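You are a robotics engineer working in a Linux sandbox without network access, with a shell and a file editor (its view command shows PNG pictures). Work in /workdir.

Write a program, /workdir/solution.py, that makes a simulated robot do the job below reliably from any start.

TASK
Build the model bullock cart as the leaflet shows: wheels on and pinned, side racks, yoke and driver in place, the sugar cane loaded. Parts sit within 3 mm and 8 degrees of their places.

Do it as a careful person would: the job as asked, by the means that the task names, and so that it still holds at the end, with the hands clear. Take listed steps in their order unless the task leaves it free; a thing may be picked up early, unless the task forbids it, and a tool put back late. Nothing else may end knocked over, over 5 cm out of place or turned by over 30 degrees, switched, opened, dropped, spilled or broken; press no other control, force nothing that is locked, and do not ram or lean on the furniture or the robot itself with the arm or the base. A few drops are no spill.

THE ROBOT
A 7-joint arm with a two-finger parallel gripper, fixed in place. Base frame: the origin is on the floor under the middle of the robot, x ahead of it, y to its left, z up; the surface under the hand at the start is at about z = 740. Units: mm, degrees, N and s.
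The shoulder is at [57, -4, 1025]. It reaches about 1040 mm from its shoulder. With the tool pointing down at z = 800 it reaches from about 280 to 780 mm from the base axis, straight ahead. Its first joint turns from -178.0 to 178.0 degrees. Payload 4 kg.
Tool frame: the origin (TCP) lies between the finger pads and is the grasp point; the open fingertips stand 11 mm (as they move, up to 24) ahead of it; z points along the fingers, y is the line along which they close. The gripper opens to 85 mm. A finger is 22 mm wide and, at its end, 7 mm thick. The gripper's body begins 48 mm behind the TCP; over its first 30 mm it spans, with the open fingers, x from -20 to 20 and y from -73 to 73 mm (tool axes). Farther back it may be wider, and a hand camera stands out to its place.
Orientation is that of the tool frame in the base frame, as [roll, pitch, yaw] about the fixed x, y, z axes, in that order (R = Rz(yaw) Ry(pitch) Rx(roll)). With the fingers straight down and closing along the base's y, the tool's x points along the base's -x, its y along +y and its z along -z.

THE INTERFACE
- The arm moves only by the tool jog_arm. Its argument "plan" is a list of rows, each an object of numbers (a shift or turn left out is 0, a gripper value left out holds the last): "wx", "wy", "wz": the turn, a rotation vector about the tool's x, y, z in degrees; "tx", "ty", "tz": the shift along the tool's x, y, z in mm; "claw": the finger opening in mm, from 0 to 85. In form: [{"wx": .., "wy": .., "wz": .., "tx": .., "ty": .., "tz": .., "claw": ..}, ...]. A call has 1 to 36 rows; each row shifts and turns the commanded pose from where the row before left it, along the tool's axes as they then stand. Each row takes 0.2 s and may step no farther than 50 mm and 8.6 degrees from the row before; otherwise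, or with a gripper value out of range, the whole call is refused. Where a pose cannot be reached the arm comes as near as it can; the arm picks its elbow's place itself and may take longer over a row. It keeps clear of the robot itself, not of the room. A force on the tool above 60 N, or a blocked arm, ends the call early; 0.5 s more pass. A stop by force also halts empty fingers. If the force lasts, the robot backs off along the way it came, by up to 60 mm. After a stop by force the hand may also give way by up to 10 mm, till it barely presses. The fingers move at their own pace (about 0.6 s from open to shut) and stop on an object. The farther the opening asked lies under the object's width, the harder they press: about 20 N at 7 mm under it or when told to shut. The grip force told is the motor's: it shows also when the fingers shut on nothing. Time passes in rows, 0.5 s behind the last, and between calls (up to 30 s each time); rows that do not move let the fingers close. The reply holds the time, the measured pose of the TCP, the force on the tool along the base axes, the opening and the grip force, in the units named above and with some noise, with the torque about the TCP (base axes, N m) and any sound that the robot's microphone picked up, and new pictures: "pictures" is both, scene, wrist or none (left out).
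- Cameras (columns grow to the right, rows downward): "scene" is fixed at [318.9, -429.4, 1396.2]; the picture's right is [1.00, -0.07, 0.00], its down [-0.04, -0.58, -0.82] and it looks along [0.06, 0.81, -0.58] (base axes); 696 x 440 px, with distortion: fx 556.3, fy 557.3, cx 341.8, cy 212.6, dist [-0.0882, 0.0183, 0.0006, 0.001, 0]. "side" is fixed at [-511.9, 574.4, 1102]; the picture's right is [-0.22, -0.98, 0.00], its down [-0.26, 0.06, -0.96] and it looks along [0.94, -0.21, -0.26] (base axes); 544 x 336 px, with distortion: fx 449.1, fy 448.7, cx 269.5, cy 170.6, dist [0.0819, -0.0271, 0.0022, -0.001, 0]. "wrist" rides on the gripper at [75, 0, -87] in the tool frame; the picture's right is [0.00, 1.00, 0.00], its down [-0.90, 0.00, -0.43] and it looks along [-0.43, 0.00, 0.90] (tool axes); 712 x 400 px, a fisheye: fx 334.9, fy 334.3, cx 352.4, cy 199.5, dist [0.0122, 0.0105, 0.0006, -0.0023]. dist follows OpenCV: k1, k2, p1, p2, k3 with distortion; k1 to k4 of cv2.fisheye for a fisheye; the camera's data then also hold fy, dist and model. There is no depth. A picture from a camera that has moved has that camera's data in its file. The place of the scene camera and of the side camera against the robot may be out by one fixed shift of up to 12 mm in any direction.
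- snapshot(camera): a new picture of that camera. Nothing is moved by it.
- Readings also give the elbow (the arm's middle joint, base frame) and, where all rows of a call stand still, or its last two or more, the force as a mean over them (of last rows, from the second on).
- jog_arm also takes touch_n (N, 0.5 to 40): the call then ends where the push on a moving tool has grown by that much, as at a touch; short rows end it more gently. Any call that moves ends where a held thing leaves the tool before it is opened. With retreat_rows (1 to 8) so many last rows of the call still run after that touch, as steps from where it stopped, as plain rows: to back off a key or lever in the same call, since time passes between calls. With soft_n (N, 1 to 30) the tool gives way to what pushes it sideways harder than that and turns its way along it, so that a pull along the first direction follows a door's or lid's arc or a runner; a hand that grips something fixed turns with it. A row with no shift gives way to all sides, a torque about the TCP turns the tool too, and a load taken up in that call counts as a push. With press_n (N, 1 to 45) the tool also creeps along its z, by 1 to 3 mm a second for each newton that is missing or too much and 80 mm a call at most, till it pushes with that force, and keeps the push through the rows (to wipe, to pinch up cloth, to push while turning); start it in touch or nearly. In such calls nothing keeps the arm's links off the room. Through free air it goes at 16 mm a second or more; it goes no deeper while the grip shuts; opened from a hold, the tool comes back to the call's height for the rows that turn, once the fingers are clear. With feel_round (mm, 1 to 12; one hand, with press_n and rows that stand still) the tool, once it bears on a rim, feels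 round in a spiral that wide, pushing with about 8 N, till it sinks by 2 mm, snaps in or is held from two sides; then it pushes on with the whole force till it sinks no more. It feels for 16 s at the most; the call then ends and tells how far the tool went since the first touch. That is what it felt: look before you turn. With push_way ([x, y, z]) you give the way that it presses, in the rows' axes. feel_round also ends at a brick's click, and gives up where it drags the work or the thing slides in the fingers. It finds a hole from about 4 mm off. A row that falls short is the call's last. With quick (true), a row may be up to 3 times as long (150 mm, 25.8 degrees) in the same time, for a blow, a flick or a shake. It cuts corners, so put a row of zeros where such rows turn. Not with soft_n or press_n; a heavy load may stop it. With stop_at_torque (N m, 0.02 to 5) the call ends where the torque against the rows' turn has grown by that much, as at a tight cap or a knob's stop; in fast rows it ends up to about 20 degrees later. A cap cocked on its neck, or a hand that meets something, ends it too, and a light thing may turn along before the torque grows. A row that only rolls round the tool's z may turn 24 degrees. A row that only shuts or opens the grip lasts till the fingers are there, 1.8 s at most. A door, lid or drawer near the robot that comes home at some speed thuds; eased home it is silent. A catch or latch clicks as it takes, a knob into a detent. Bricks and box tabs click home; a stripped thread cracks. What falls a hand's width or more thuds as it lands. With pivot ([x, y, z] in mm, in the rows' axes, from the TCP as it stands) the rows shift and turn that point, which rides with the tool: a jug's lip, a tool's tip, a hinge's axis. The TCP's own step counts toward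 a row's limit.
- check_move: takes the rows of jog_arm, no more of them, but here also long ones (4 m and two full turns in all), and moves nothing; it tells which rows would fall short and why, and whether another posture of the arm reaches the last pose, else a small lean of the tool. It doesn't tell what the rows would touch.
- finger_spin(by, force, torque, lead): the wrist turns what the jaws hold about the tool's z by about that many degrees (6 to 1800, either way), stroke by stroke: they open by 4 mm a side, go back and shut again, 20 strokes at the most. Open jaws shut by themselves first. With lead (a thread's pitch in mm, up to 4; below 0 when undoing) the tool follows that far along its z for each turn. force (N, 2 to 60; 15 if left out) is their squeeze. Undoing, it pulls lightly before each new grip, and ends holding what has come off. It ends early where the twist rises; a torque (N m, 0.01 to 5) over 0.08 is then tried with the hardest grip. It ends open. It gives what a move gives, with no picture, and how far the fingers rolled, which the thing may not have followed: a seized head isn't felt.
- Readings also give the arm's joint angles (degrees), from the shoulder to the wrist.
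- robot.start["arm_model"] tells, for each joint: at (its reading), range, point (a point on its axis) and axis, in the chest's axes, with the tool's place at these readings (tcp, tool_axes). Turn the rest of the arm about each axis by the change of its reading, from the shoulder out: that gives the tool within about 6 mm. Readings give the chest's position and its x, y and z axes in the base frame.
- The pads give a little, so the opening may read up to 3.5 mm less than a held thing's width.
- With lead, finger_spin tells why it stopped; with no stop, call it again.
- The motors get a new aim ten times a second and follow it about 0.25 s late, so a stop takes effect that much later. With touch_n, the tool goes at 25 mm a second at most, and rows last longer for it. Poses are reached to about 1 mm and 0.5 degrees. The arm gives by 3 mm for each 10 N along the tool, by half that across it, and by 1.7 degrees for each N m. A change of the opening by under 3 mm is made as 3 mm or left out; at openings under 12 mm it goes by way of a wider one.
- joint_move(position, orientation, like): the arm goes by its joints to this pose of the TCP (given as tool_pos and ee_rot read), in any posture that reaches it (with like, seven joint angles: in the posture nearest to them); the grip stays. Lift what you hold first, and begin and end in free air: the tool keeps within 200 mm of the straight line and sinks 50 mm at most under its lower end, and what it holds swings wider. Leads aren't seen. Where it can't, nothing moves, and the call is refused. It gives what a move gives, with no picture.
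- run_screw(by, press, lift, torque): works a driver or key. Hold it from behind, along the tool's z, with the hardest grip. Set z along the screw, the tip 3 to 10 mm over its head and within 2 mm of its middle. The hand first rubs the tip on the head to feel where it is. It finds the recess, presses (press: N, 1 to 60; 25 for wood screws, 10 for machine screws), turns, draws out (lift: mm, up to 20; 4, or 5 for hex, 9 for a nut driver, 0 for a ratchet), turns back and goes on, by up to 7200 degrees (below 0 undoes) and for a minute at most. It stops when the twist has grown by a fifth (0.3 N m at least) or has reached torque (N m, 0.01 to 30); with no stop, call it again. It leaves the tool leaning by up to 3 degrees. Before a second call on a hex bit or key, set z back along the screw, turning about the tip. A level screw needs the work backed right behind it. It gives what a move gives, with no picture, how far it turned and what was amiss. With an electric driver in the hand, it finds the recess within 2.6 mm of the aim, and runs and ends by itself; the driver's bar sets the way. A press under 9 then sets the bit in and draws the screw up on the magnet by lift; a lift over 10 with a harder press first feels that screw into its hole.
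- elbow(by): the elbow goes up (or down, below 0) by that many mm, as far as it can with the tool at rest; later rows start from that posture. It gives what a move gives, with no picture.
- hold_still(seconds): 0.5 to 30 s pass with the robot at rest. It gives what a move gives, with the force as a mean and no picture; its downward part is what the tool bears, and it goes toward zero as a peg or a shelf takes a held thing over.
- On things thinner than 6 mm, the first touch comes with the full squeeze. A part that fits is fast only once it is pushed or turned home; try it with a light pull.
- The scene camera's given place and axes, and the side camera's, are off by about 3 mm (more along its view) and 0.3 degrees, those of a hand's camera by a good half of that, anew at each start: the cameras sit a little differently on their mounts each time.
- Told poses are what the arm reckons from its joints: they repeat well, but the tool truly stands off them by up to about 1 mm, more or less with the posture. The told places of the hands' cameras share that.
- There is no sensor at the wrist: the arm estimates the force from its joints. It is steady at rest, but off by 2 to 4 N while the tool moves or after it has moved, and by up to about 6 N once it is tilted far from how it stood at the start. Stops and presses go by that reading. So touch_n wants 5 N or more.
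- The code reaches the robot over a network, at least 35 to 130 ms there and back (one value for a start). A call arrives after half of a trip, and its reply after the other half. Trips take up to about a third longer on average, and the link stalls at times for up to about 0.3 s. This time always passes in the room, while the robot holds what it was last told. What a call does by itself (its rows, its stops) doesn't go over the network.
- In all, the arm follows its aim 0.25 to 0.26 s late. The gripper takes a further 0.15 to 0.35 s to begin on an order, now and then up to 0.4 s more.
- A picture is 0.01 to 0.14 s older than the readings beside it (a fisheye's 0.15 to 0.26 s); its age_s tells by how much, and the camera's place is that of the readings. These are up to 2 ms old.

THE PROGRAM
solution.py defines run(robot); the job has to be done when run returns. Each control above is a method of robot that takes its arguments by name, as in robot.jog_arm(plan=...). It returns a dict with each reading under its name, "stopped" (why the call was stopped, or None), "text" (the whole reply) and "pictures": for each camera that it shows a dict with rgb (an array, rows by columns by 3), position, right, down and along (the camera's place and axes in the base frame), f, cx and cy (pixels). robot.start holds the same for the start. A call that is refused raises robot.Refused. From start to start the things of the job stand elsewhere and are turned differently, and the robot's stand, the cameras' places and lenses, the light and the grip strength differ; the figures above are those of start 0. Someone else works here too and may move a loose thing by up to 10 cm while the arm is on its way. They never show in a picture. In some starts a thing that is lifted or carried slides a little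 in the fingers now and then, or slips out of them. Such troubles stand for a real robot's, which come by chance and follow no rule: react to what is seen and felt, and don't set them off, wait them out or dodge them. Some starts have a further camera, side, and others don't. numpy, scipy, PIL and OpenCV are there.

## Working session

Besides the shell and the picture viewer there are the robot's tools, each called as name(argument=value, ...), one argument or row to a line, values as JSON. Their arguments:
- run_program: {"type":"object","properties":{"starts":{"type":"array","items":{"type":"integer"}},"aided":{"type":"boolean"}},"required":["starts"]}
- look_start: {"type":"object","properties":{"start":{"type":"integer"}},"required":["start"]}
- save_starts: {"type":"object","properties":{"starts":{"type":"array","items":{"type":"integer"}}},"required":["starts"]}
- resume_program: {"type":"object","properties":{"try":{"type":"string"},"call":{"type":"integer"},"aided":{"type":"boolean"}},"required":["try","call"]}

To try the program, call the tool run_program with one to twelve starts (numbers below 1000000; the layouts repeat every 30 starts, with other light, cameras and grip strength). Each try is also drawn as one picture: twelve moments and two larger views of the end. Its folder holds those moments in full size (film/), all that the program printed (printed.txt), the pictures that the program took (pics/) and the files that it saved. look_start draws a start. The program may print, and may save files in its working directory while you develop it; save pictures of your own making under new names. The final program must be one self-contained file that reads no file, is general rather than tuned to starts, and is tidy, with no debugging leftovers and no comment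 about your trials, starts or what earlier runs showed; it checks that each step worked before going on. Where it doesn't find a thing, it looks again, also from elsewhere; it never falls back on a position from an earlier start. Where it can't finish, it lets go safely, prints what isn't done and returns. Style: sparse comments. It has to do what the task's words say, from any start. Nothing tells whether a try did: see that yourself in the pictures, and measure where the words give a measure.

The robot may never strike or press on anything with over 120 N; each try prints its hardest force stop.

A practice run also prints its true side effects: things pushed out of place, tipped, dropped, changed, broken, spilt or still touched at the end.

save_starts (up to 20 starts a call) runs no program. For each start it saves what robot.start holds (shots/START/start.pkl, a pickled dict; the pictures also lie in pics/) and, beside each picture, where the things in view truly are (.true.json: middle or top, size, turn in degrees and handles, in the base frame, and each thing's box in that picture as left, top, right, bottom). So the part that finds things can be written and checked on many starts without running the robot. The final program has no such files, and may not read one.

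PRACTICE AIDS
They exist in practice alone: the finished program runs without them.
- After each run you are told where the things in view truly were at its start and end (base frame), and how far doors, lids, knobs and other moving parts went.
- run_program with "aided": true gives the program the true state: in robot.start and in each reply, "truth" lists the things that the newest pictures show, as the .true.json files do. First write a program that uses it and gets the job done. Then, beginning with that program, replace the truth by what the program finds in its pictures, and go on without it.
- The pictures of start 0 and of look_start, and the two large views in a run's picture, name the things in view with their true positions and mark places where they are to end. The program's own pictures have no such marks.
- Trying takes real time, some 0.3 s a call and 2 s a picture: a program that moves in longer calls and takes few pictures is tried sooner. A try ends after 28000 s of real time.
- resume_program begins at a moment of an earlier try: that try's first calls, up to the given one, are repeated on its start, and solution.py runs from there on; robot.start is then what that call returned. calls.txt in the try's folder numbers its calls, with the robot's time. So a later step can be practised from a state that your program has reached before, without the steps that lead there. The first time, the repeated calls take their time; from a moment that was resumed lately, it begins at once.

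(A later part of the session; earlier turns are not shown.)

```bash
cd /workdir && cat src/e_plan.py
```

```text
# ---------------------------------------------------------------- planning

SHOULDER = np.array([60.0, 0, 1025])
UPPER_ARM, FOREARM, WRIST = 420.8, 314.4, 309.5
OPEN = 85

Pick = namedtuple("Pick", "cost tool grip opening")
Put = namedtuple("Put", "cost turn drop opening")


def wrist_roll(tool):
    """The last joint's angle with the elbow up, or None where the arm can't take the pose that way."""
    reach = tool[:3, 3] - WRIST * tool[:3, 2] - SHOULDER
    far, reach = norm(reach), unit(reach)
    if not 260 < far < 726:
        return None
    cos = (far ** 2 + FOREARM ** 2 - UPPER_ARM ** 2) / (2 * far * FOREARM)
    forearm = cos * reach + np.sqrt(1 - cos ** 2) * unit(reach * reach[2] - Z)
    hinge = unit(np.cross(forearm, tool[:3, 2]))
    if not 14 < angle(forearm, tool[:3, 2]) < 110 or hinge @ np.cross(Z, reach) < -0.1:
        return None
    return bearing([tool[:3, 0] @ np.cross(tool[:3, 2], hinge), tool[:3, 0] @ hinge])


def strain(tool):
    slope = angle(tool[:3, 2], -Z)
    roll = wrist_roll(tool) if slope < 70 else None
    if roll is None or abs(roll) > 160:
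        return np.inf
    far = norm(tool[:3, 3] - WRIST * tool[:3, 2] - SHOULDER)
    return slope ** 2 / 150 + max(abs(roll) - 110, 0) / 3 + max(far - 700, 0)


def polar(tool, roll=None):
    """Bearing, radius, height, lean and twist of a tool pose; paths are straight in these."""
    offset = tool[:3, 3] - SHOULDER
    local = turn(Z, -bearing(offset)) @ tool
    lean = swing(-Z, local[:3, 2])
    roll = (wrist_roll(tool) or 0) if roll is None else roll
    twist = roll + wrap(bearing((motion(-lean) @ local)[:3, 0]) - roll)
    return np.array([bearing(offset), norm(offset[:2]), tool[2, 3], *lean[3:5], twist])


def unpolar(way):
    heading, radius, height, lean_x, lean_y, twist = way
    return (shift(*SHOULDER[:2], height) @ turn(Z, heading) @ motion([radius, 0, 0, lean_x, lean_y, 0])
            @ turn(Z, twist) @ turn(X, 180))


def pointing(point, lean, twist):
    """The tool at a point, leaning away from the robot."""
    offset = point - SHOULDER
    return unpolar([bearing(offset), norm(offset[:2]), point[2], 0, -lean, twist])


def inward(tool):
    return unit((SHOULDER - tool[:3, 3]) * (1, 1, 0))


def polar_path(stations):
    path = []
    for a, b in zip(stations, stations[1:]):
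        d = b - a
        run = norm([np.radians(d[0]) * max(a[1], b[1]), d[1], d[2]])
        count = int(max(run / 40, (norm(d[3:5]) + abs(d[5]) + abs(d[0])) / 8)) + 1
        path += [unpolar(a + d * (k + 1) / count) for k in range(count)]
    return path


def lowest(bulk, pose):
    return carry(pose, bulk.corners)[:, 2].min()


def clearance(bulk, pose, bodies):
    gap = min(AMPLE, lowest(bulk, pose) - TABLE)
    for body in bodies:
        if norm(body.at - pose[:3, 3]) < body.shape.size + bulk.size:
            relative = inv(pose) @ body.pose
            gap = min(gap, bulk.gap(carry(relative, body.shape.cloud)), body.shape.gap(carry(inv(relative), bulk.corners)))
    return gap


def tightness(bulk, poses, bodies):
    """What it costs to pass close by things; infinite where one would be touched."""
    gap = AMPLE
    for pose in poses:
        gap = min(gap, clearance(bulk, pose, bodies))
        if gap < 0.4:
            return np.inf
    return 25 / gap


def backed(tool, distances=(0, 7, 16, 28, 42, 60)):
    return [tool @ shift(z=-d) for d in distances]


def by_strain(tools):
    costs = [strain(tool) for tool in tools]
    return [(costs[k], k) for k in np.argsort(costs) if costs[k] < np.inf]


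def plan_pick(kind, pose, grip, bodies, limit=np.inf, like=None):
    tools, best = pose @ np.array(TURNS[kind]) @ grip.pose, None
    tools = tools if like is None else tools[turned(like, tools) < 20]
    for cost, k in by_strain(tools):
        if cost + 7 >= limit:
            break
        for slack in (16, 9, 5) if strain(tools[k] @ shift(z=-30)) < np.inf else ():
            extra = tightness(hand(grip.width + slack), backed(tools[k]), bodies)
            if cost + extra + 50 / slack < limit and tightness(hand(grip.width), [tools[k]], bodies) < np.inf:
                limit = cost + extra + 50 / slack
                best = Pick(limit, tools[k], grip, min(grip.width + slack, OPEN))
            if extra < 50 / slack:
                break
    return best


def way_in(seat, pose):
    """Poses from home back along the seat's way, and up from there."""
    poses = [moved(pose, -seat.way * d) for d in np.linspace(0, seat.entry + 6, 2 + int(seat.entry / 8))]
    return poses + [moved(poses[-1], Z * d) for d in (15, 35, 60)]


def plan_put(seat, hold, width, bodies, limit=np.inf):
    if seat.sideways and abs(hold[1, 2]) < 0.9:  # a wheel goes on only when held by its rim
        return None
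    turns, best = TURNS[seat.kind], None
    tools = seat.pose @ np.array(turns) @ inv(hold)
    for cost, k in by_strain(tools):
        for drop in seat.drops:
            if cost + 5 * drop + 10 >= limit:
                break
            tool = moved(tools[k], -seat.way * drop)
            poses = way_in(seat, tool)
            total = cost + 5 * drop + tightness(hand(width), poses, bodies)
            for slack in (12, 6) if total < limit and strain(poses[-4]) < np.inf else ():
                extra = 50 / slack + tightness(hand(width + slack), backed(tool), bodies)
                if total + extra < limit:
                    limit = total + extra
                    best = Put(limit, turns[k], drop, width + slack)
    return best


def plan_grip(kind, pose, bodies, put_cost=lambda grip, limit: 0):
    """The cheapest pick, given what it would cost to put the part down from each grip."""
    best, limit = None, np.inf
    for grip in sorted(GRIPS[kind], key=lambda g: g.cost):
        pick = plan_pick(kind, pose, grip, bodies, limit - grip.cost)
        total = pick.cost + grip.cost + put_cost(grip, limit - pick.cost - grip.cost) if pick else np.inf
        if total < limit:
            best, limit = pick._replace(cost=total), total
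    return best


def plan_mount(kind, pose, seat, bodies):
    def put_cost(grip, limit):
        put = plan_put(seat, inv(grip.pose), grip.width, bodies, limit)
        return put.cost if put else np.inf

    return plan_grip(kind, pose, bodies, put_cost)


def blockers(seat, bodies):
    """What is in the way of a part going to its seat."""
    return [b for b in bodies if (b.shape.rests or seat.sideways and b.kind != "cart") and not b.seat and min(
        SHAPES[seat.kind].gap(carry(inv(pose) @ b.pose, b.shape.cloud)) for pose in way_in(seat, seat.pose)) < 6]


def serving_cost(seats, cart_pose, bodies):
    """What it costs to serve the seats from plain grips, with the cart at this pose and no loose part in the way."""
    fixed, total = [Body("cart", cart_pose)] + [b for b in bodies if b.kind in ("board", "leaflet")], 0
    for seat in (seat.on(cart_pose) for seat in seats):
        cost = np.inf
        for grip in GRIPS[seat.kind] if not blockers(seat, fixed) else ():
            put = grip.cost < 30 and plan_put(seat, inv(grip.pose), grip.width, fixed, cost)
            cost = put.cost if put else cost
        total += cost
    return total


def plan_route(start, roll, goal, loads, bodies):
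    """Poses that take the tool to the goal: straight if that is near, or else over the top of everything."""
    def gap(tool):
        return min(clearance(bulk, tool @ hold, bodies) for bulk, hold in loads)

    def raised(way, inward):
        way = way - (0, inward, 0, 0, 0, 0)
        way[2] = max(way[2], height)
        while way[1] > 380 and wrist_roll(unpolar(way)) is None:
            way *= (1, 0.98, 1, 0.97, 0.97, 1)
        return way

    a, b = polar(start, roll), polar(goal)
    wanted = min(12, gap(start), gap(goal)) - 1
    tops = [carry(o.pose, o.shape.corners)[:, 2].max() for o in bodies if o.kind != "leaflet"]
    between = [unpolar(a + (b - a) * t) for t in np.linspace(0, 1, 7)]
    hang = max(tool[2, 3] - lowest(bulk, tool @ hold) for tool in between for bulk, hold in loads)
    options = [[a, b]] if norm(start[:3, 3] - goal[:3, 3]) < 130 and turned(start, goal) < 35 else []
    for extra, inward in ((0, 0), (0, 50), (40, 0), (40, 110), (100, 60), (100, 180)):
        height = max(tops + [TABLE + 90]) + 22 + hang + extra
        ends = [raised(a, 0), raised(a, inward), raised(b, inward), raised(b, 0)]
        options += [[a, *ends, b], [a, *ends[1:3], b]][:2 if inward else 1]
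    best, widest = None, 0
    for stations in options:
        path = polar_path([s for k, s in enumerate(stations) if not k or abs(s - stations[k - 1]).max() > 0.01])
        least = min([gap(tool) for tool in path], default=AMPLE)
        if least >= wanted:
            return path
        if least > widest:
            best, widest = path, least
    if best is None:
        raise Trouble("there is no free way for the hand")
    return best


# ---------------------------------------------------------------- the arm

class Arm:
    def __init__(self, robot):
        self.robot = robot
        self.note(robot.start)

    def note(self, reply):
        self.pose = shift(*reply["tool_pos"])
        self.pose[:3, :3] = Rotation.from_euler("xyz", reply["ee_rot"], degrees=True).as_matrix()
        self.opening, self.roll = reply["gripper_width"], reply["joint angles"][6]
        dbg_reply(reply)
        return reply

    def jog(self, rows, **options):
        return self.note(self.robot.jog_arm(plan=rows, **options))

    def follow(self, poses, **options):
        """Runs through the poses; returns the reason if it was stopped."""
        steps = [inv(a) @ b for a, b in zip([self.pose] + poses, poses)]
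        rows = [dict(zip(("tx", "ty", "tz", "wx", "wy", "wz"), map(float, [*s[:3, 3], *rotvec(s)]))) for s in steps]
        for k in range(0, len(rows), 36):
            stopped = self.jog(rows[k:k + 36], **options)["stopped"]
            if stopped:
                return stopped
        return None

    def line(self, goal, stride=25, **options):
        step = np.r_[goal[:3, 3] - self.pose[:3, 3], rotvec(goal @ inv(self.pose))]
        count = int(max(norm(step[:3]) / stride, norm(step[3:]) / 6)) + 1
        return self.follow([nudge(self.pose, step * (k + 1) / count) for k in range(count)], **options)

    def off(self, goal):
        return norm(goal[:3, 3] - self.pose[:3, 3])

    def settle(self, goal, within=0.35):
        for _ in range(4):
            if self.off(goal) > within or turned(self.pose, goal) > 0.5:
                self.line(goal)

    def claw(self, opening):
        self.jog([{"claw": float(opening)}, {}])

    def unfold(self, tool):
        """Goes to a high pose with the elbow up, whatever the posture was."""
        heading, *_, twist = polar(tool)
        self.note(self.robot.joint_move(
            position=tool[:3, 3].tolist(), like=[float(heading), 25, 0, 80, 0, 70, float(twist)],
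            orientation=Rotation.from_matrix(tool[:3, :3]).as_euler("xyz", degrees=True).tolist()))
```

```bash
cd /workdir && sed -n 1,330p src/f_task.py
```

```text
# ---------------------------------------------------------------- the job

PECKS = [np.zeros(2)] + [radius * np.array([np.cos(t), np.sin(t)]) for radius, count in ((0.8, 6), (1.5, 11), (2.3, 15))
                         for t in np.arange(count) * 2 * np.pi / count]
TOLERANCE, TILT_TOLERANCE = 2.5, 7.0
WHEEL_LIFT = 14.0


class Builder:
    def __init__(self, robot):
        self.robot, self.arm, self.world, self.camera = robot, Arm(robot), World(), Camera()
        self.held = self.hold = self.width = self.seeming = self.marks = self.shades = None
        self.heading, self.tries_in_grip, self.facing_forward = 0, 0, False

    # ------------------------------------------------------------ moving and looking

    def loads(self):
        return [(hand(round(self.arm.opening)), UPRIGHT)] + ([(self.held.shape, self.hold)] if self.held else [])

    def roomy(self, tool):
        bodies = self.world.besides(self.held)
        return strain(tool) < np.inf and all(clearance(bulk, tool @ hold, bodies) > 8 for bulk, hold in self.loads())

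    def check_hold(self):
        if self.held and self.arm.opening < self.width - 5:
            part, self.held = self.held, None
            self.world.bodies.remove(part)
            raise Trouble(f"the {part.kind} slipped out of the fingers")

    def go(self, goal):
        arm = self.arm
        stopped = arm.follow(plan_route(arm.pose, arm.roll, goal, self.loads(), self.world.besides(self.held)))
        self.check_hold()
        if not stopped and arm.off(goal) > 3:
            arm.settle(goal, 2)
        if stopped or arm.off(goal) > 8:
            raise Trouble(stopped or "the arm fell short")

    def look(self):
        picture = self.arm.jog([{}, {}], pictures="wrist")["pictures"]["wrist"]
        self.check_hold()
        if self.held:
            self.held.pose = self.arm.pose @ self.hold
        view = View(self.camera, picture, self.arm.pose, self.arm.opening)
        dbg_view(self, view)
        return view

    def look_from(self, tools):
        """A picture from the first of these poses that has room, in a list."""
        for tool in tools:
            if self.roomy(tool):
                self.go(tool)
                return [self.look()]
        return []

    def in_sight(self, thing, tool):
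        """The share of a thing that nothing hides from the camera at this tool pose."""
        eye = (tool @ self.camera.mount)[:3, 3]
        to = carry(thing.pose, thing.shape.dots[:60, :3]) - eye
        placed = [(b.shape.solids, b.pose) for b in self.world.besides(thing, self.held)]
        return np.mean(cast(placed + [(fingers(round(self.arm.opening)), tool)], eye, unit(to))[0] > norm(to, axis=1) - 2)

    def look_around(self, thing, tool):
        """Two pictures of a thing from behind a tool pose, one of them from the side."""
        side = 1 if (self.arm.pose[:3, 3] - tool[:3, 3]) @ tool[:3, 1] > 0 else -1
        views = []
        for asides in ((60 * side, -60 * side, 35 * side, -35 * side), (0,)):
            tools = [moved(tool @ shift(0, aside, -back), inward(tool) * pull + Z * up)
                     for up, pull in ((0, 0), (0, 30), (35, 30), (35, 70), (80, 110))
                     for back in (80, 105, 60) for aside in asides]
            views += self.look_from(t for t in tools if self.in_sight(thing, t) > 0.5) or self.look_from(tools)
        if not views:
            raise Trouble("there is no room to look from")
        return views

    def vantage(self, thing):
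        """The tool pose at a thing from behind which it shows best."""
        def worth(tool):
            back = tool @ shift(z=-90)
            return self.roomy(back) and (2 + self.in_sight(thing, back) - angle(tool[:3, 2], -Z) / 150
                                         - abs(polar(tool)[5] - self.arm.roll) / 900)

        return max((pointing(thing.at, lean, twist) for lean in (45, 30, 15, 0) for twist in range(-135, 136, 45)), key=worth)

    def survey(self, heading, radius=525, twist=90, asides=(-40, -20, 0, 20, 40)):
        tools = [unpolar([heading + aside, radius, 1080, 0, 0, twist]) @ turn(Y, 18) for aside in asides]
        tools = sorted(tools, key=lambda t: bearing(t[:3, 3]), reverse=bool(polar(self.arm.pose)[0] > heading))
        return [view for tool in tools for view in self.look_from([tool])]

    def prepare(self):
        scene = self.robot.start["pictures"]["scene"]
        eye, sight = np.array(scene["position"]), np.array(scene["along"])
        self.heading = bearing(eye + sight * (TABLE - eye[2]) / sight[2] - SHOULDER)
        self.arm.claw(OPEN)
        try:
            self.arm.unfold(unpolar([self.heading - 40, 450, 1100, 0, 0, 90]))
        except self.robot.Refused:
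            self.arm.line(moved(self.arm.pose, Z * max(1080 - self.arm.pose[2, 3], 0)))
        views = self.survey(self.heading)
        calibrate(self.camera, views)
        self.world.discover(views)
        self.search(set(STOCK))

    def search(self, kinds):
        """Surveys the table from ever new places while one of these things is missing."""
        for radius, twist, aside in ((490, -90, 0), (580, 90, 10), (420, 90, -10), (560, -90, -10)):
            if not kinds & set(self.world.missing()):
                return
            if self.world.all("cart"):
                self.heading = bearing(self.world.cart.at - SHOULDER)
            views = self.survey(self.heading + aside, radius, twist)
            self.world.review(views)
            self.world.discover(views)

    def examine(self, part, tool):
        views = self.look_around(part, tool)
        self.world.review(views, part)
        if not self.world.locate(part, views):
            self.world.forget(part)
            self.world.discover(views)
            raise Trouble(f"the {part.kind} isn't where it was")
        return views

    # ------------------------------------------------------------ taking a part

    def take(self, part, seat):
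        """Picks a part up in a grip from which it can go to the seat, whose pose is in the base frame."""
        others = self.world.besides(part)
        pick = plan_mount(part.kind, part.pose, seat, others)
        for _ in range(3):
            if not pick:
                raise Trouble(f"no grip suits the {part.kind}")
            views = self.examine(part, pick.tool)
            others, before = self.world.besides(part), pick.tool
            pick = (plan_pick(part.kind, part.pose, pick.grip, others, like=before)
                    or plan_mount(part.kind, part.pose, seat, others))
            if pick and turned(before, pick.tool) < 25 and norm((before - pick.tool)[:3, 3]) < 25:
                break
        else:
            raise Trouble(f"the {part.kind} doesn't stay in one place")
        dbg_pick(part, pick)
        self.reach(pick)
        view = self.look()
        before = part.pose
        for v in views + [view]:
            v.explain(others)
        fit = self.world.fit(part.kind, part.pose, views + [view], others)
        dbg_fit("preclose", Body(part.kind, fit.pose), fit, views + [view])
        if self.world.gone([part], [view]) or not sound(part.kind, fit) or norm((fit.pose - before)[:3, 3]) > 3.5:
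            raise Trouble(f"the {part.kind} isn't between the fingers")
        part.pose = fit.pose
        self.close(part, pick.grip)
        self.withdraw()
        self.track(self.look())

    def reach(self, pick):
        arm = self.arm
        arm.claw(pick.opening)
        self.go(pick.tool @ shift(z=-30))
        arm.settle(pick.tool @ shift(z=-30), 0.6)
        if arm.line(pick.tool, 3, touch_n=8):
            dbg("  reach touched %.1f short" % arm.off(pick.tool))
            if arm.off(pick.tool) > 3:
                raise Trouble("the fingers met something")
            arm.line(arm.pose @ shift(z=-1.5))
        else:
            arm.settle(pick.tool, 0.6)

    def close(self, part, grip):
        """Shuts the fingers, which centre the part and square it to themselves."""
        arm = self.arm
        arm.claw(0)
        dbg("  closed", arm.opening)
        if abs(arm.opening - grip.width) > 4:
            raise Trouble(f"the fingers didn't close on the {part.kind}")
        meant, seen = inv(grip.pose), inv(arm.pose) @ part.pose
        if part.kind in ROUND:
            seen = frame(seen[:3, 3], seen[:3, 2] * np.sign(seen[:3, 2] @ meant[:3, 2]), meant[:3, 0])
        else:
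            seen = min(seen @ np.array(TURNS[part.kind]), key=lambda pose: turned(meant, pose))
        step = np.r_[(seen - meant)[:3, 3], rotvec(seen @ inv(meant))]
        dbg("  off grip", step)
        self.held, self.hold, self.width = part, nudge(meant, step * (1, 0, 1, 0, 1, 0)), arm.opening
        part.seat, part.doubted, self.tries_in_grip = None, False, 0
        view = self.look()
        seen = Body(part.kind, part.pose)
        outline = refine(seen, [view], self.world.besides(part), [1, 1, 1, 1.5, 1.5, 1.5], (5, 3, 2, 2))
        self.seeming, self.marks = inv(view.tool) @ seen.pose, view.visible_dots(seen, self.world.besides(part))
        self.shades = view.shades(seen.pose, self.marks)
        dbg("  seeming", view.n, "%.2f" % outline, np.r_[(self.seeming - self.hold)[:3, 3], rotvec(self.seeming @ inv(self.hold))])

    def withdraw(self):
        """Draws the held part off the axle if it is on one, and lifts it."""
        arm, part = self.arm, self.held
        part.pose = arm.pose @ self.hold
        for seat in SEATS[:2] if part.kind == "wheel" else ():
            offset, _ = self.world.error(part, seat)
            left = seat.entry + offset @ seat.way
            if norm(offset[1:]) < 8 and 0 < left < seat.entry + 10:
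                arm.line(moved(arm.pose, -seat.on(self.world.cart.pose).way * (left + 6)), 3)
        arm.line(moved(arm.pose, Z * 30), 5)
        self.check_hold()

    def track(self, view):
        """Notices whether the held part has slid or swung, by comparing with how it seemed when it was gripped."""
        part, others, tool = self.held, self.world.besides(self.held), view.tool
        pads = tool @ shift(z=fingertip(self.width) - 10)
        down = unit(-Z + tool[:3, 1] * tool[2, 1])
        axes = frame(pads[:3, 3], down, np.cross(tool[:3, 1], down))
        view.explain(others)
        anchor = inv(axes) @ tool @ self.seeming
        lever = carry(anchor, part.shape.dots[:, :3])[:, 0].mean()
        swings = (0, -8 * np.sign(lever), -20 * np.sign(lever)) if abs(lever) > 7 else (0,)
        fits = []
        for slid, swung in product((0, 2, 5, 8, 12), swings):
            body = Body(part.kind, axes @ motion([0, 0, slid, 0, swung, 0]) @ anchor)
            spread = [0.1, 0.1, 3 if slid else 0.1, 0.2, 5 if swung else 0.2, 0.2]
            outline = refine(body, [view], others, spread, (4, 3, 2, 2), axes)
            seen, suit, _ = view.weigh(part.shape, body.pose[None], 1200)[:, 0]
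            likeness = view.shades(body.pose, self.marks) @ self.shades
            fits.append((outline + suit / (seen + 0.02) + likeness / 2 - 0.07 * (bool(slid) + bool(swung)), body.pose))
        score, pose = max(fits, key=lambda f: f[0])
        change = inv(tool) @ pose @ inv(self.seeming)
        dbg_track(self, view, fits, pose)
        if score > 1.05 and norm(carry(change @ self.hold - self.hold, part.shape.corners), axis=1).max() > 1.5:
            self.hold, self.seeming = change @ self.hold, change @ self.seeming
            part.pose = tool @ self.hold
            dbg("  SLID")

    # ------------------------------------------------------------ putting a part down

    def home(self, seat, put):
        return moved(seat.pose @ put.turn @ inv(self.hold), -seat.way * put.drop)

    def poised(self, seat, put, gap):
        return moved(self.home(seat, put), -seat.way * (seat.entry - put.drop + gap))

    def plan_put(self, seat):
        put = plan_put(seat, self.hold, round(self.width), self.world.besides(self.held))
        if not put or blockers(seat, self.world.besides(self.held)):
            raise Trouble(f"the way for the {seat.kind} isn't free")
        return put

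    def line_up(self, seat, base):
        """Brings the held part to just before a seat on the base body, looking at both as it comes."""
        for _ in range(4):
            put, before = self.plan_put(seat.on(base.pose)), base.pose
            ready = self.poised(seat.on(base.pose), put, 6)
            if angle(ready[:3, 2], -Z) > 25:
                ready = self.vantage(Body(seat.kind, seat.on(base.pose).pose)) @ shift(z=-45)
            views = self.look_from(moved(ready, Z * up + inward(ready) * pull)
                                   for pull in (0, 20, 50, 90) for up in (60, 85, 40, 120))
            if not views:
                raise Trouble("there is no room to look from")
            self.track(views[0])
            self.world.review(views, base, self.held)
            if not self.world.locate(base, views):
                raise Trouble(f"the {base.kind} isn't where it was")
            if norm((base.pose - before)[:3, 3]) > 10 or turned(base.pose, before) > 5:
                continue
            put, before = self.plan_put(seat.on(base.pose)), base.pose
            self.go(self.poised(seat.on(base.pose), put, 6))
            views.append(self.look())
            self.track(views[1])
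            if self.world.gone([base], views[1:]):
                self.world.locate(base, views[1:])
            elif self.world.locate(base, views) and norm((base.pose - before)[:3, 3]) < 5:
                dbg_put(self, seat, put)
                return put
            self.arm.line(moved(self.arm.pose, Z * 30))
        raise Trouble(f"the {base.kind} doesn't stay in one place")

    def drop_in(self, seat, put):
        """Lowers the held part into its hole, trying round about where it meets the rim."""
        arm = self.arm
        for peck in PECKS:
            aside = np.r_[peck, 0]
            arm.settle(moved(self.poised(seat, put, 3), aside), 0.3)
            home = moved(self.home(seat, put), aside)
            touched = arm.line(moved(home, -Z * (0 if put.drop else 1.5)), 1.2, touch_n=seat.push)
            self.check_hold()
            left = arm.pose[2, 3] - home[2, 3]
            dbg("  peck", peck, "left %.1f" % left, (arm.pose - home)[:2, 3], bool(touched))
            if left < max(2.5, 0.45 * (seat.entry - put.drop)):
                arm.line(moved(arm.pose, Z * (0.8 if touched else 0)))
                return
            arm.line(moved(arm.pose, Z * (seat.entry - put.drop + 3 - left)), 4)
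        raise Trouble(f"the {seat.kind} doesn't go in")

    def axle_height(self, ready):
        """Touches the held wheel down on the table; returns the tool's height that sets the bore level with the axle."""
        arm = self.arm
        arm.line(ready, 4)
        touched = arm.line(moved(ready, -Z * (WHEEL_LIFT + 6)), 1.2, touch_n=6)
        self.check_hold()
        height = arm.pose[2, 3] + WHEEL_LIFT if touched else ready[2, 3]
        dbg("  touch-down %.1f" % (height - ready[2, 3]), bool(touched))
        arm.line(moved(ready, Z * (height - ready[2, 3])), 4)
        return height

    def push_wheel(self, seat, distance):
        """Moves the held wheel along the axle; returns how far the light cart gave way."""
        arm, cart = self.arm, self.world.cart
        before, start = seat.on(cart.pose), arm.pose
        way = unit(before.way * (1, 1, 0))
        arm.line(moved(start, way * distance), 2 if distance > 10 else 1.2, touch_n=seat.push)
        if not self.world.locate(cart, [self.look()]):
            arm.line(start, 3)
            raise Trouble("the cart isn't where it was")
        gained = (arm.pose - start - seat.on(cart.pose).pose + before.pose)[:3, 3] @ way
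        dbg("  push %.1f gained %.1f" % (distance, gained), (seat.on(cart.pose).pose - before.pose)[:3, 3])
        return distance - gained

    def slide_on(self, seat, put):
        arm, cart = self.arm, self.world.cart
        for aside, up in ((0, 0), (1.3, 0), (-1.3, 0), (0, -1), (0, 1)):
            placed = seat.on(cart.pose)
            height = self.axle_height(self.poised(placed, put, 6))
            ready = moved(self.poised(placed, put, 2), cart.pose[:3, 1] * aside)
            arm.settle(moved(ready, Z * (height + up - ready[2, 3])), 0.3)
            lost = self.push_wheel(seat, 7)
            if lost < 1.7:
                left = seat.entry - 5 + lost
                for _ in range(3):
                    left = self.push_wheel(seat, left + 0.5) - 0.5
                    if left < 1.3:
                        break
                return
            arm.line(moved(arm.pose, -placed.way * (13 - lost)), 3)
            self.track(self.look())
```

```bash
cd /workdir && sed -n 331,600p src/f_task.py
```

```text
        raise Trouble("the wheel doesn't go onto the axle")

    def open_and_leave(self, opening):
        arm = self.arm
        arm.claw(opening)
        arm.line(arm.pose @ shift(z=-35), 7)
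        for _ in range(3):
            if clearance(hand(OPEN), arm.pose, self.world.bodies) < 10:
                arm.line(moved(arm.pose, Z * 25))
        arm.claw(OPEN)

    def let_go(self, opening):
        part, self.held = self.held, None
        part.pose = self.arm.pose @ self.hold
        self.open_and_leave(opening)
        return part

    def mount(self, seat):
        cart = self.world.cart
        self.tries_in_grip += 1
        put = self.line_up(seat, cart)
        if seat.kind == "wheel":
            self.slide_on(seat, put)
        else:
            self.drop_in(seat.on(cart.pose), put)
        part = self.let_go(put.opening)
        part.pose = seat.on(cart.pose).pose
        self.verify(part, seat)

    def verify(self, part, seat):
        part.seat = None
        self.world.locate(self.world.cart, self.examine(part, self.vantage(part)))
        if not self.seated(part, seat):
            raise Trouble(f"the {part.kind} doesn't sit right")
        part.seat = seat

    def seated(self, part, seat):
        offset, tilt = self.world.error(part, seat)
        dbg("  seated?", part.kind, offset, "%.1f" % tilt)
        return norm(offset) < TOLERANCE and tilt < TILT_TOLERANCE

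    def spot_for(self, part):
        """A board and a free place on it, which the part can be brought to and mounted from."""
        others, cart = self.world.besides(part), self.world.cart.pose
        seats = [s.on(cart) for s in self.open_seats() if s.kind == part.kind and serving_cost([s], cart, others) < np.inf]
        boards = sorted(self.world.all("board"), key=lambda b: sum(norm(o.at - b.at) < 170 for o in others))
        for lay, board, y in product(LAYS[part.kind], boards, (0, -70, 70)):
            options = []
            for yaw in range(0, 360, 45):
                spot = Seat(part.kind, shift(0, y, 20 - lowest(part.shape, lay)) @ turn(Z, yaw) @ lay, -Z, 4)
                placed = spot.on(board.pose)
                if clearance(part.shape, moved(placed.pose, Z * 20), [b for b in others if b is not board]) > 15:
                    plan = (plan_put(placed, self.hold, round(self.width), others) if self.held
                            else plan_mount(part.kind, part.pose, placed, others))
                    options += [(plan.cost, spot)] if plan and not blockers(placed, others) else []
            for _, spot in sorted(options, key=lambda option: option[0]):
                if not seats or any(plan_mount(part.kind, board.pose @ spot.pose, seat, others) for seat in seats):
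                    return board, spot
        raise Trouble(f"the {part.kind} can't be set aside")

    def set_aside(self, part):
        """Sets a part down on a board, to have it out of the way or to take it in another grip."""
        board, spot = self.spot_for(part)
        dbg("ASIDE", part.kind, spot.pose[:3, 2:].T.ravel())
        if not self.held:
            self.take(part, spot.on(board.pose))
        put = self.line_up(spot, board)
        if self.arm.line(moved(self.home(spot.on(board.pose), put), -Z * 4), 1.2, touch_n=spot.push):
            self.arm.line(moved(self.arm.pose, Z * 1))
        self.check_hold()
        self.let_go(put.opening)

    def draw_cart(self, seats):
        """Draws the cart by its deck to a place where these seats can be served."""
        def meets(body, by):
            gaps = [clearance(cart.shape, moved(cart.pose, by * share + 5 * Z), [body]) for share in (0, 0.5, 1)]
            return min(gaps[1:]) < min(gaps[0] - 0.5, 2)

        arm, world, cart = self.arm, self.world, self.world.cart
        self.examine(cart, self.vantage(Body("cart", moved(cart.pose, Z * 78))))
        others = [b for b in world.besides(cart) if not b.seat]
        pick, options = plan_grip("cart", cart.pose, others), []
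        for distance, heading in product((25, 45, 80) if pick else (), range(0, 360, 30)):
            by = turn(Z, heading)[:3, 0] * distance
            met = [b for b in others if meets(b, by)]
            if strain(moved(pick.tool, by)) < np.inf and all(b.shape.rests for b in met):
                options.append((serving_cost(seats, moved(cart.pose, by), others) + distance + 100 * len(met), by, met))
        cost, by, met = min(options, key=lambda option: option[0], default=(np.inf, None, None))
        if cost == np.inf:
            raise Trouble("the cart stands where it can't be built on")
        if met:
            return self.set_aside(met[0])
        dbg("DRAW", by)
        self.reach(pick)
        arm.claw(0)
        arm.line(moved(arm.pose, by), 5, touch_n=15)
        world.put(cart, moved(cart.pose, (arm.pose - pick.tool)[:3, 3] * (1, 1, 0)))
        return self.open_and_leave(OPEN)

    # ------------------------------------------------------------ the driver's facing

    def gaze_error(self, doll):
        """By how much the doll has to be turned to look ahead."""
        ahead, marks = bearing(-self.world.cart.pose[:3, 1]), []
        head = doll.at + Z * 18.5
        for asides in ((45, -45), (130, -130), (85, -85, 180)):
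            for aside in asides:
                views = self.look_from(
                    shift(*head) @ turn(Z, ahead + aside * scale) @ turn(Y, lean) @ turn(X, 180) @ shift(25, 0, -back)
                    for scale in (1, 1.3) for lean in (15, 5, -10) for back in (35, 50, 70))
                for view in views:
                    seen = Body(doll.kind, doll.pose)
                    refine(seen, views, self.world.besides(doll), [1, 1, 0.3, 0.3, 0.3, 0.1], (4, 2, 2))
                    marks.append(eye_marks(seen, view))
            facing, plain = gaze(marks) if marks else (0, 0)
            dbg("  gaze", wrap(ahead - facing), "%.2f" % plain)
            if plain > (0.2 if len(marks) < 3 else 0.1):
                return wrap(ahead - facing)
        raise Trouble("the driver's face can't be made out")

    def face_forward(self):
        arm, doll = self.arm, self.world.all("driver")[0]
        seat, grip = doll.seat, GRIPS["driver"][0]
        for _ in range(4):
            by = self.gaze_error(doll)
            if abs(by) < 3.5:
                self.facing_forward = True
                return
            self.verify(doll, seat)
            self.reach(Pick(0, pointing(doll.at + Z * grip.pose[2, 3], 0, -by / 2), grip, grip.width + 10))
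            arm.claw(0)
            count = int(abs(by) / 8) + 1
            arm.follow([nudge(arm.pose, [0, 0, 0, 0, 0, by * (k + 1) / count]) for k in range(count)])
            self.open_and_leave(grip.width + 10)
        raise Trouble("the driver doesn't face forward")

    # ------------------------------------------------------------ the steps

    def open_seats(self):
        return [seat for seat in SEATS if not any(b.seat is seat for b in self.world.bodies)]

    def fill(self, seats):
        """Does the next thing needed to get a part into one of these seats, which take the same kind."""
        world, kind = self.world, seats[0].kind
        self.search({"cart", kind})
        parts = [b for b in world.all(kind) if not b.seat]
        if not parts or not world.all("cart"):
            raise Trouble(f"no {kind} can be found")
        options, in_the_way = [], []
        for part, seat in product([self.held] if self.held else parts, seats):
            placed, others = seat.on(world.cart.pose), world.besides(part)
            if not self.held and not part.doubted and norm(world.error(part, seat)[0]) < 6:
                part.doubted = True
                return self.verify(part, seat)
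            in_the_way += blockers(placed, others)
            plan = not blockers(placed, others) and (
                plan_put(placed, self.hold, round(self.width), others) if self.held
                else plan_mount(kind, part.pose, placed, others))
            options += [(plan.cost, part, seat)] if plan else []
        if self.held and (not options or self.tries_in_grip > 1):
            return self.set_aside(self.held)
        if not options and serving_cost(seats, world.cart.pose, world.bodies) == np.inf:
            return self.draw_cart(seats)
        if not options:
            part = (in_the_way or parts)[0]
            self.examine(part, self.vantage(part))
            part.doubted, doubted = True, part.doubted
            return self.set_aside(part) if doubted else None
        _, part, seat = min(options, key=lambda option: option[0])
        if not self.held:
            self.take(part, seat.on(world.cart.pose))
        return self.mount(seat)

    def inspect(self):
        """Looks the finished model over; a part that doesn't show plainly in its place gets a closer look."""
        world = self.world
        middle = carry(world.cart.pose, np.array([[0, -60, 120.0]]))[0]
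        views = [v for twist in (90, -90) for v in self.look_from(
            pointing(middle, lean, twist) @ shift(z=-back) for lean in (0, 15) for back in (70, 110))]
        if not views or not world.locate(world.cart, views):
            raise Trouble("the cart isn't where it was")
        for part in [b for b in world.bodies if b.seat]:
            for view in views:
                view.explain(world.besides(part))
            fit = world.fit(part.kind, part.pose, views, world.besides(part))
            dbg_fit("final", Body(part.kind, fit.pose), fit, views)
            if not (sound(part.kind, fit) and self.seated(Body(part.kind, fit.pose), part.seat)):
                self.verify(part, part.seat)

    def advance(self):
        """Does the next step; true once all is done."""
        seats = self.open_seats()
        if self.held and self.held.kind != seats[0].kind:
            self.set_aside(self.held)
        elif seats and seats[0].kind != "cane":
            self.facing_forward &= seats[0].kind != "driver"
            self.fill([s for s in seats if s.kind == seats[0].kind])
        elif not self.facing_forward:
            self.face_forward()
        elif seats:
            self.fill(seats)
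        else:
            self.inspect()
            return True
        return False

    def get_clear(self):
        if self.held:
            self.withdraw()
        elif self.arm.opening < OPEN - 5:
            self.open_and_leave(self.arm.opening + 8)

    def recover(self):
        self.get_clear()
        views = self.survey(polar(self.arm.pose)[0], np.clip(polar(self.arm.pose)[1], 420, 560), asides=(-15, 0, 15))
        self.world.review(views, self.held)
        self.world.discover(views)

    def build(self):
        """Works through the steps; returns what stopped it, if anything did."""
        step, troubles = self.prepare, []
        for _ in range(70):
            try:
                if step():
                    return None
                step = self.advance
            except (Trouble, self.robot.Refused) as trouble:
                print("Trying again:", trouble)
                troubles.append(str(trouble))
                if troubles[-5:] == [str(trouble)] * 5 or len(troubles) > 24:
                    break
                step = self.recover if self.world.all("cart") else self.prepare
        return troubles[-1] if troubles else "too many steps"

    def finish(self):
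        """Lays down what is still held, and lifts the hand clear."""
        with suppress(Trouble, self.robot.Refused):
            if self.held:
                self.set_aside(self.held)
        with suppress(Trouble, self.robot.Refused):
            if self.held:
                self.arm.line(moved(self.arm.pose, Z * (TABLE - self.arm.pose[2, 3])), 5, touch_n=6)
                self.let_go(self.width + 12)
            self.get_clear()
            self.go(unpolar([polar(self.arm.pose)[0], 420, 1080, 0, 0, np.clip(self.arm.roll, -90, 90)]))


def run(robot):
    builder = Builder(robot)
    trouble = builder.build()
    builder.finish()
    if trouble:
        print(f"Not done ({trouble}); still to fit:", ", ".join(s.kind for s in builder.open_seats()) or "nothing")
    else:
        print("The cart is built.")
```

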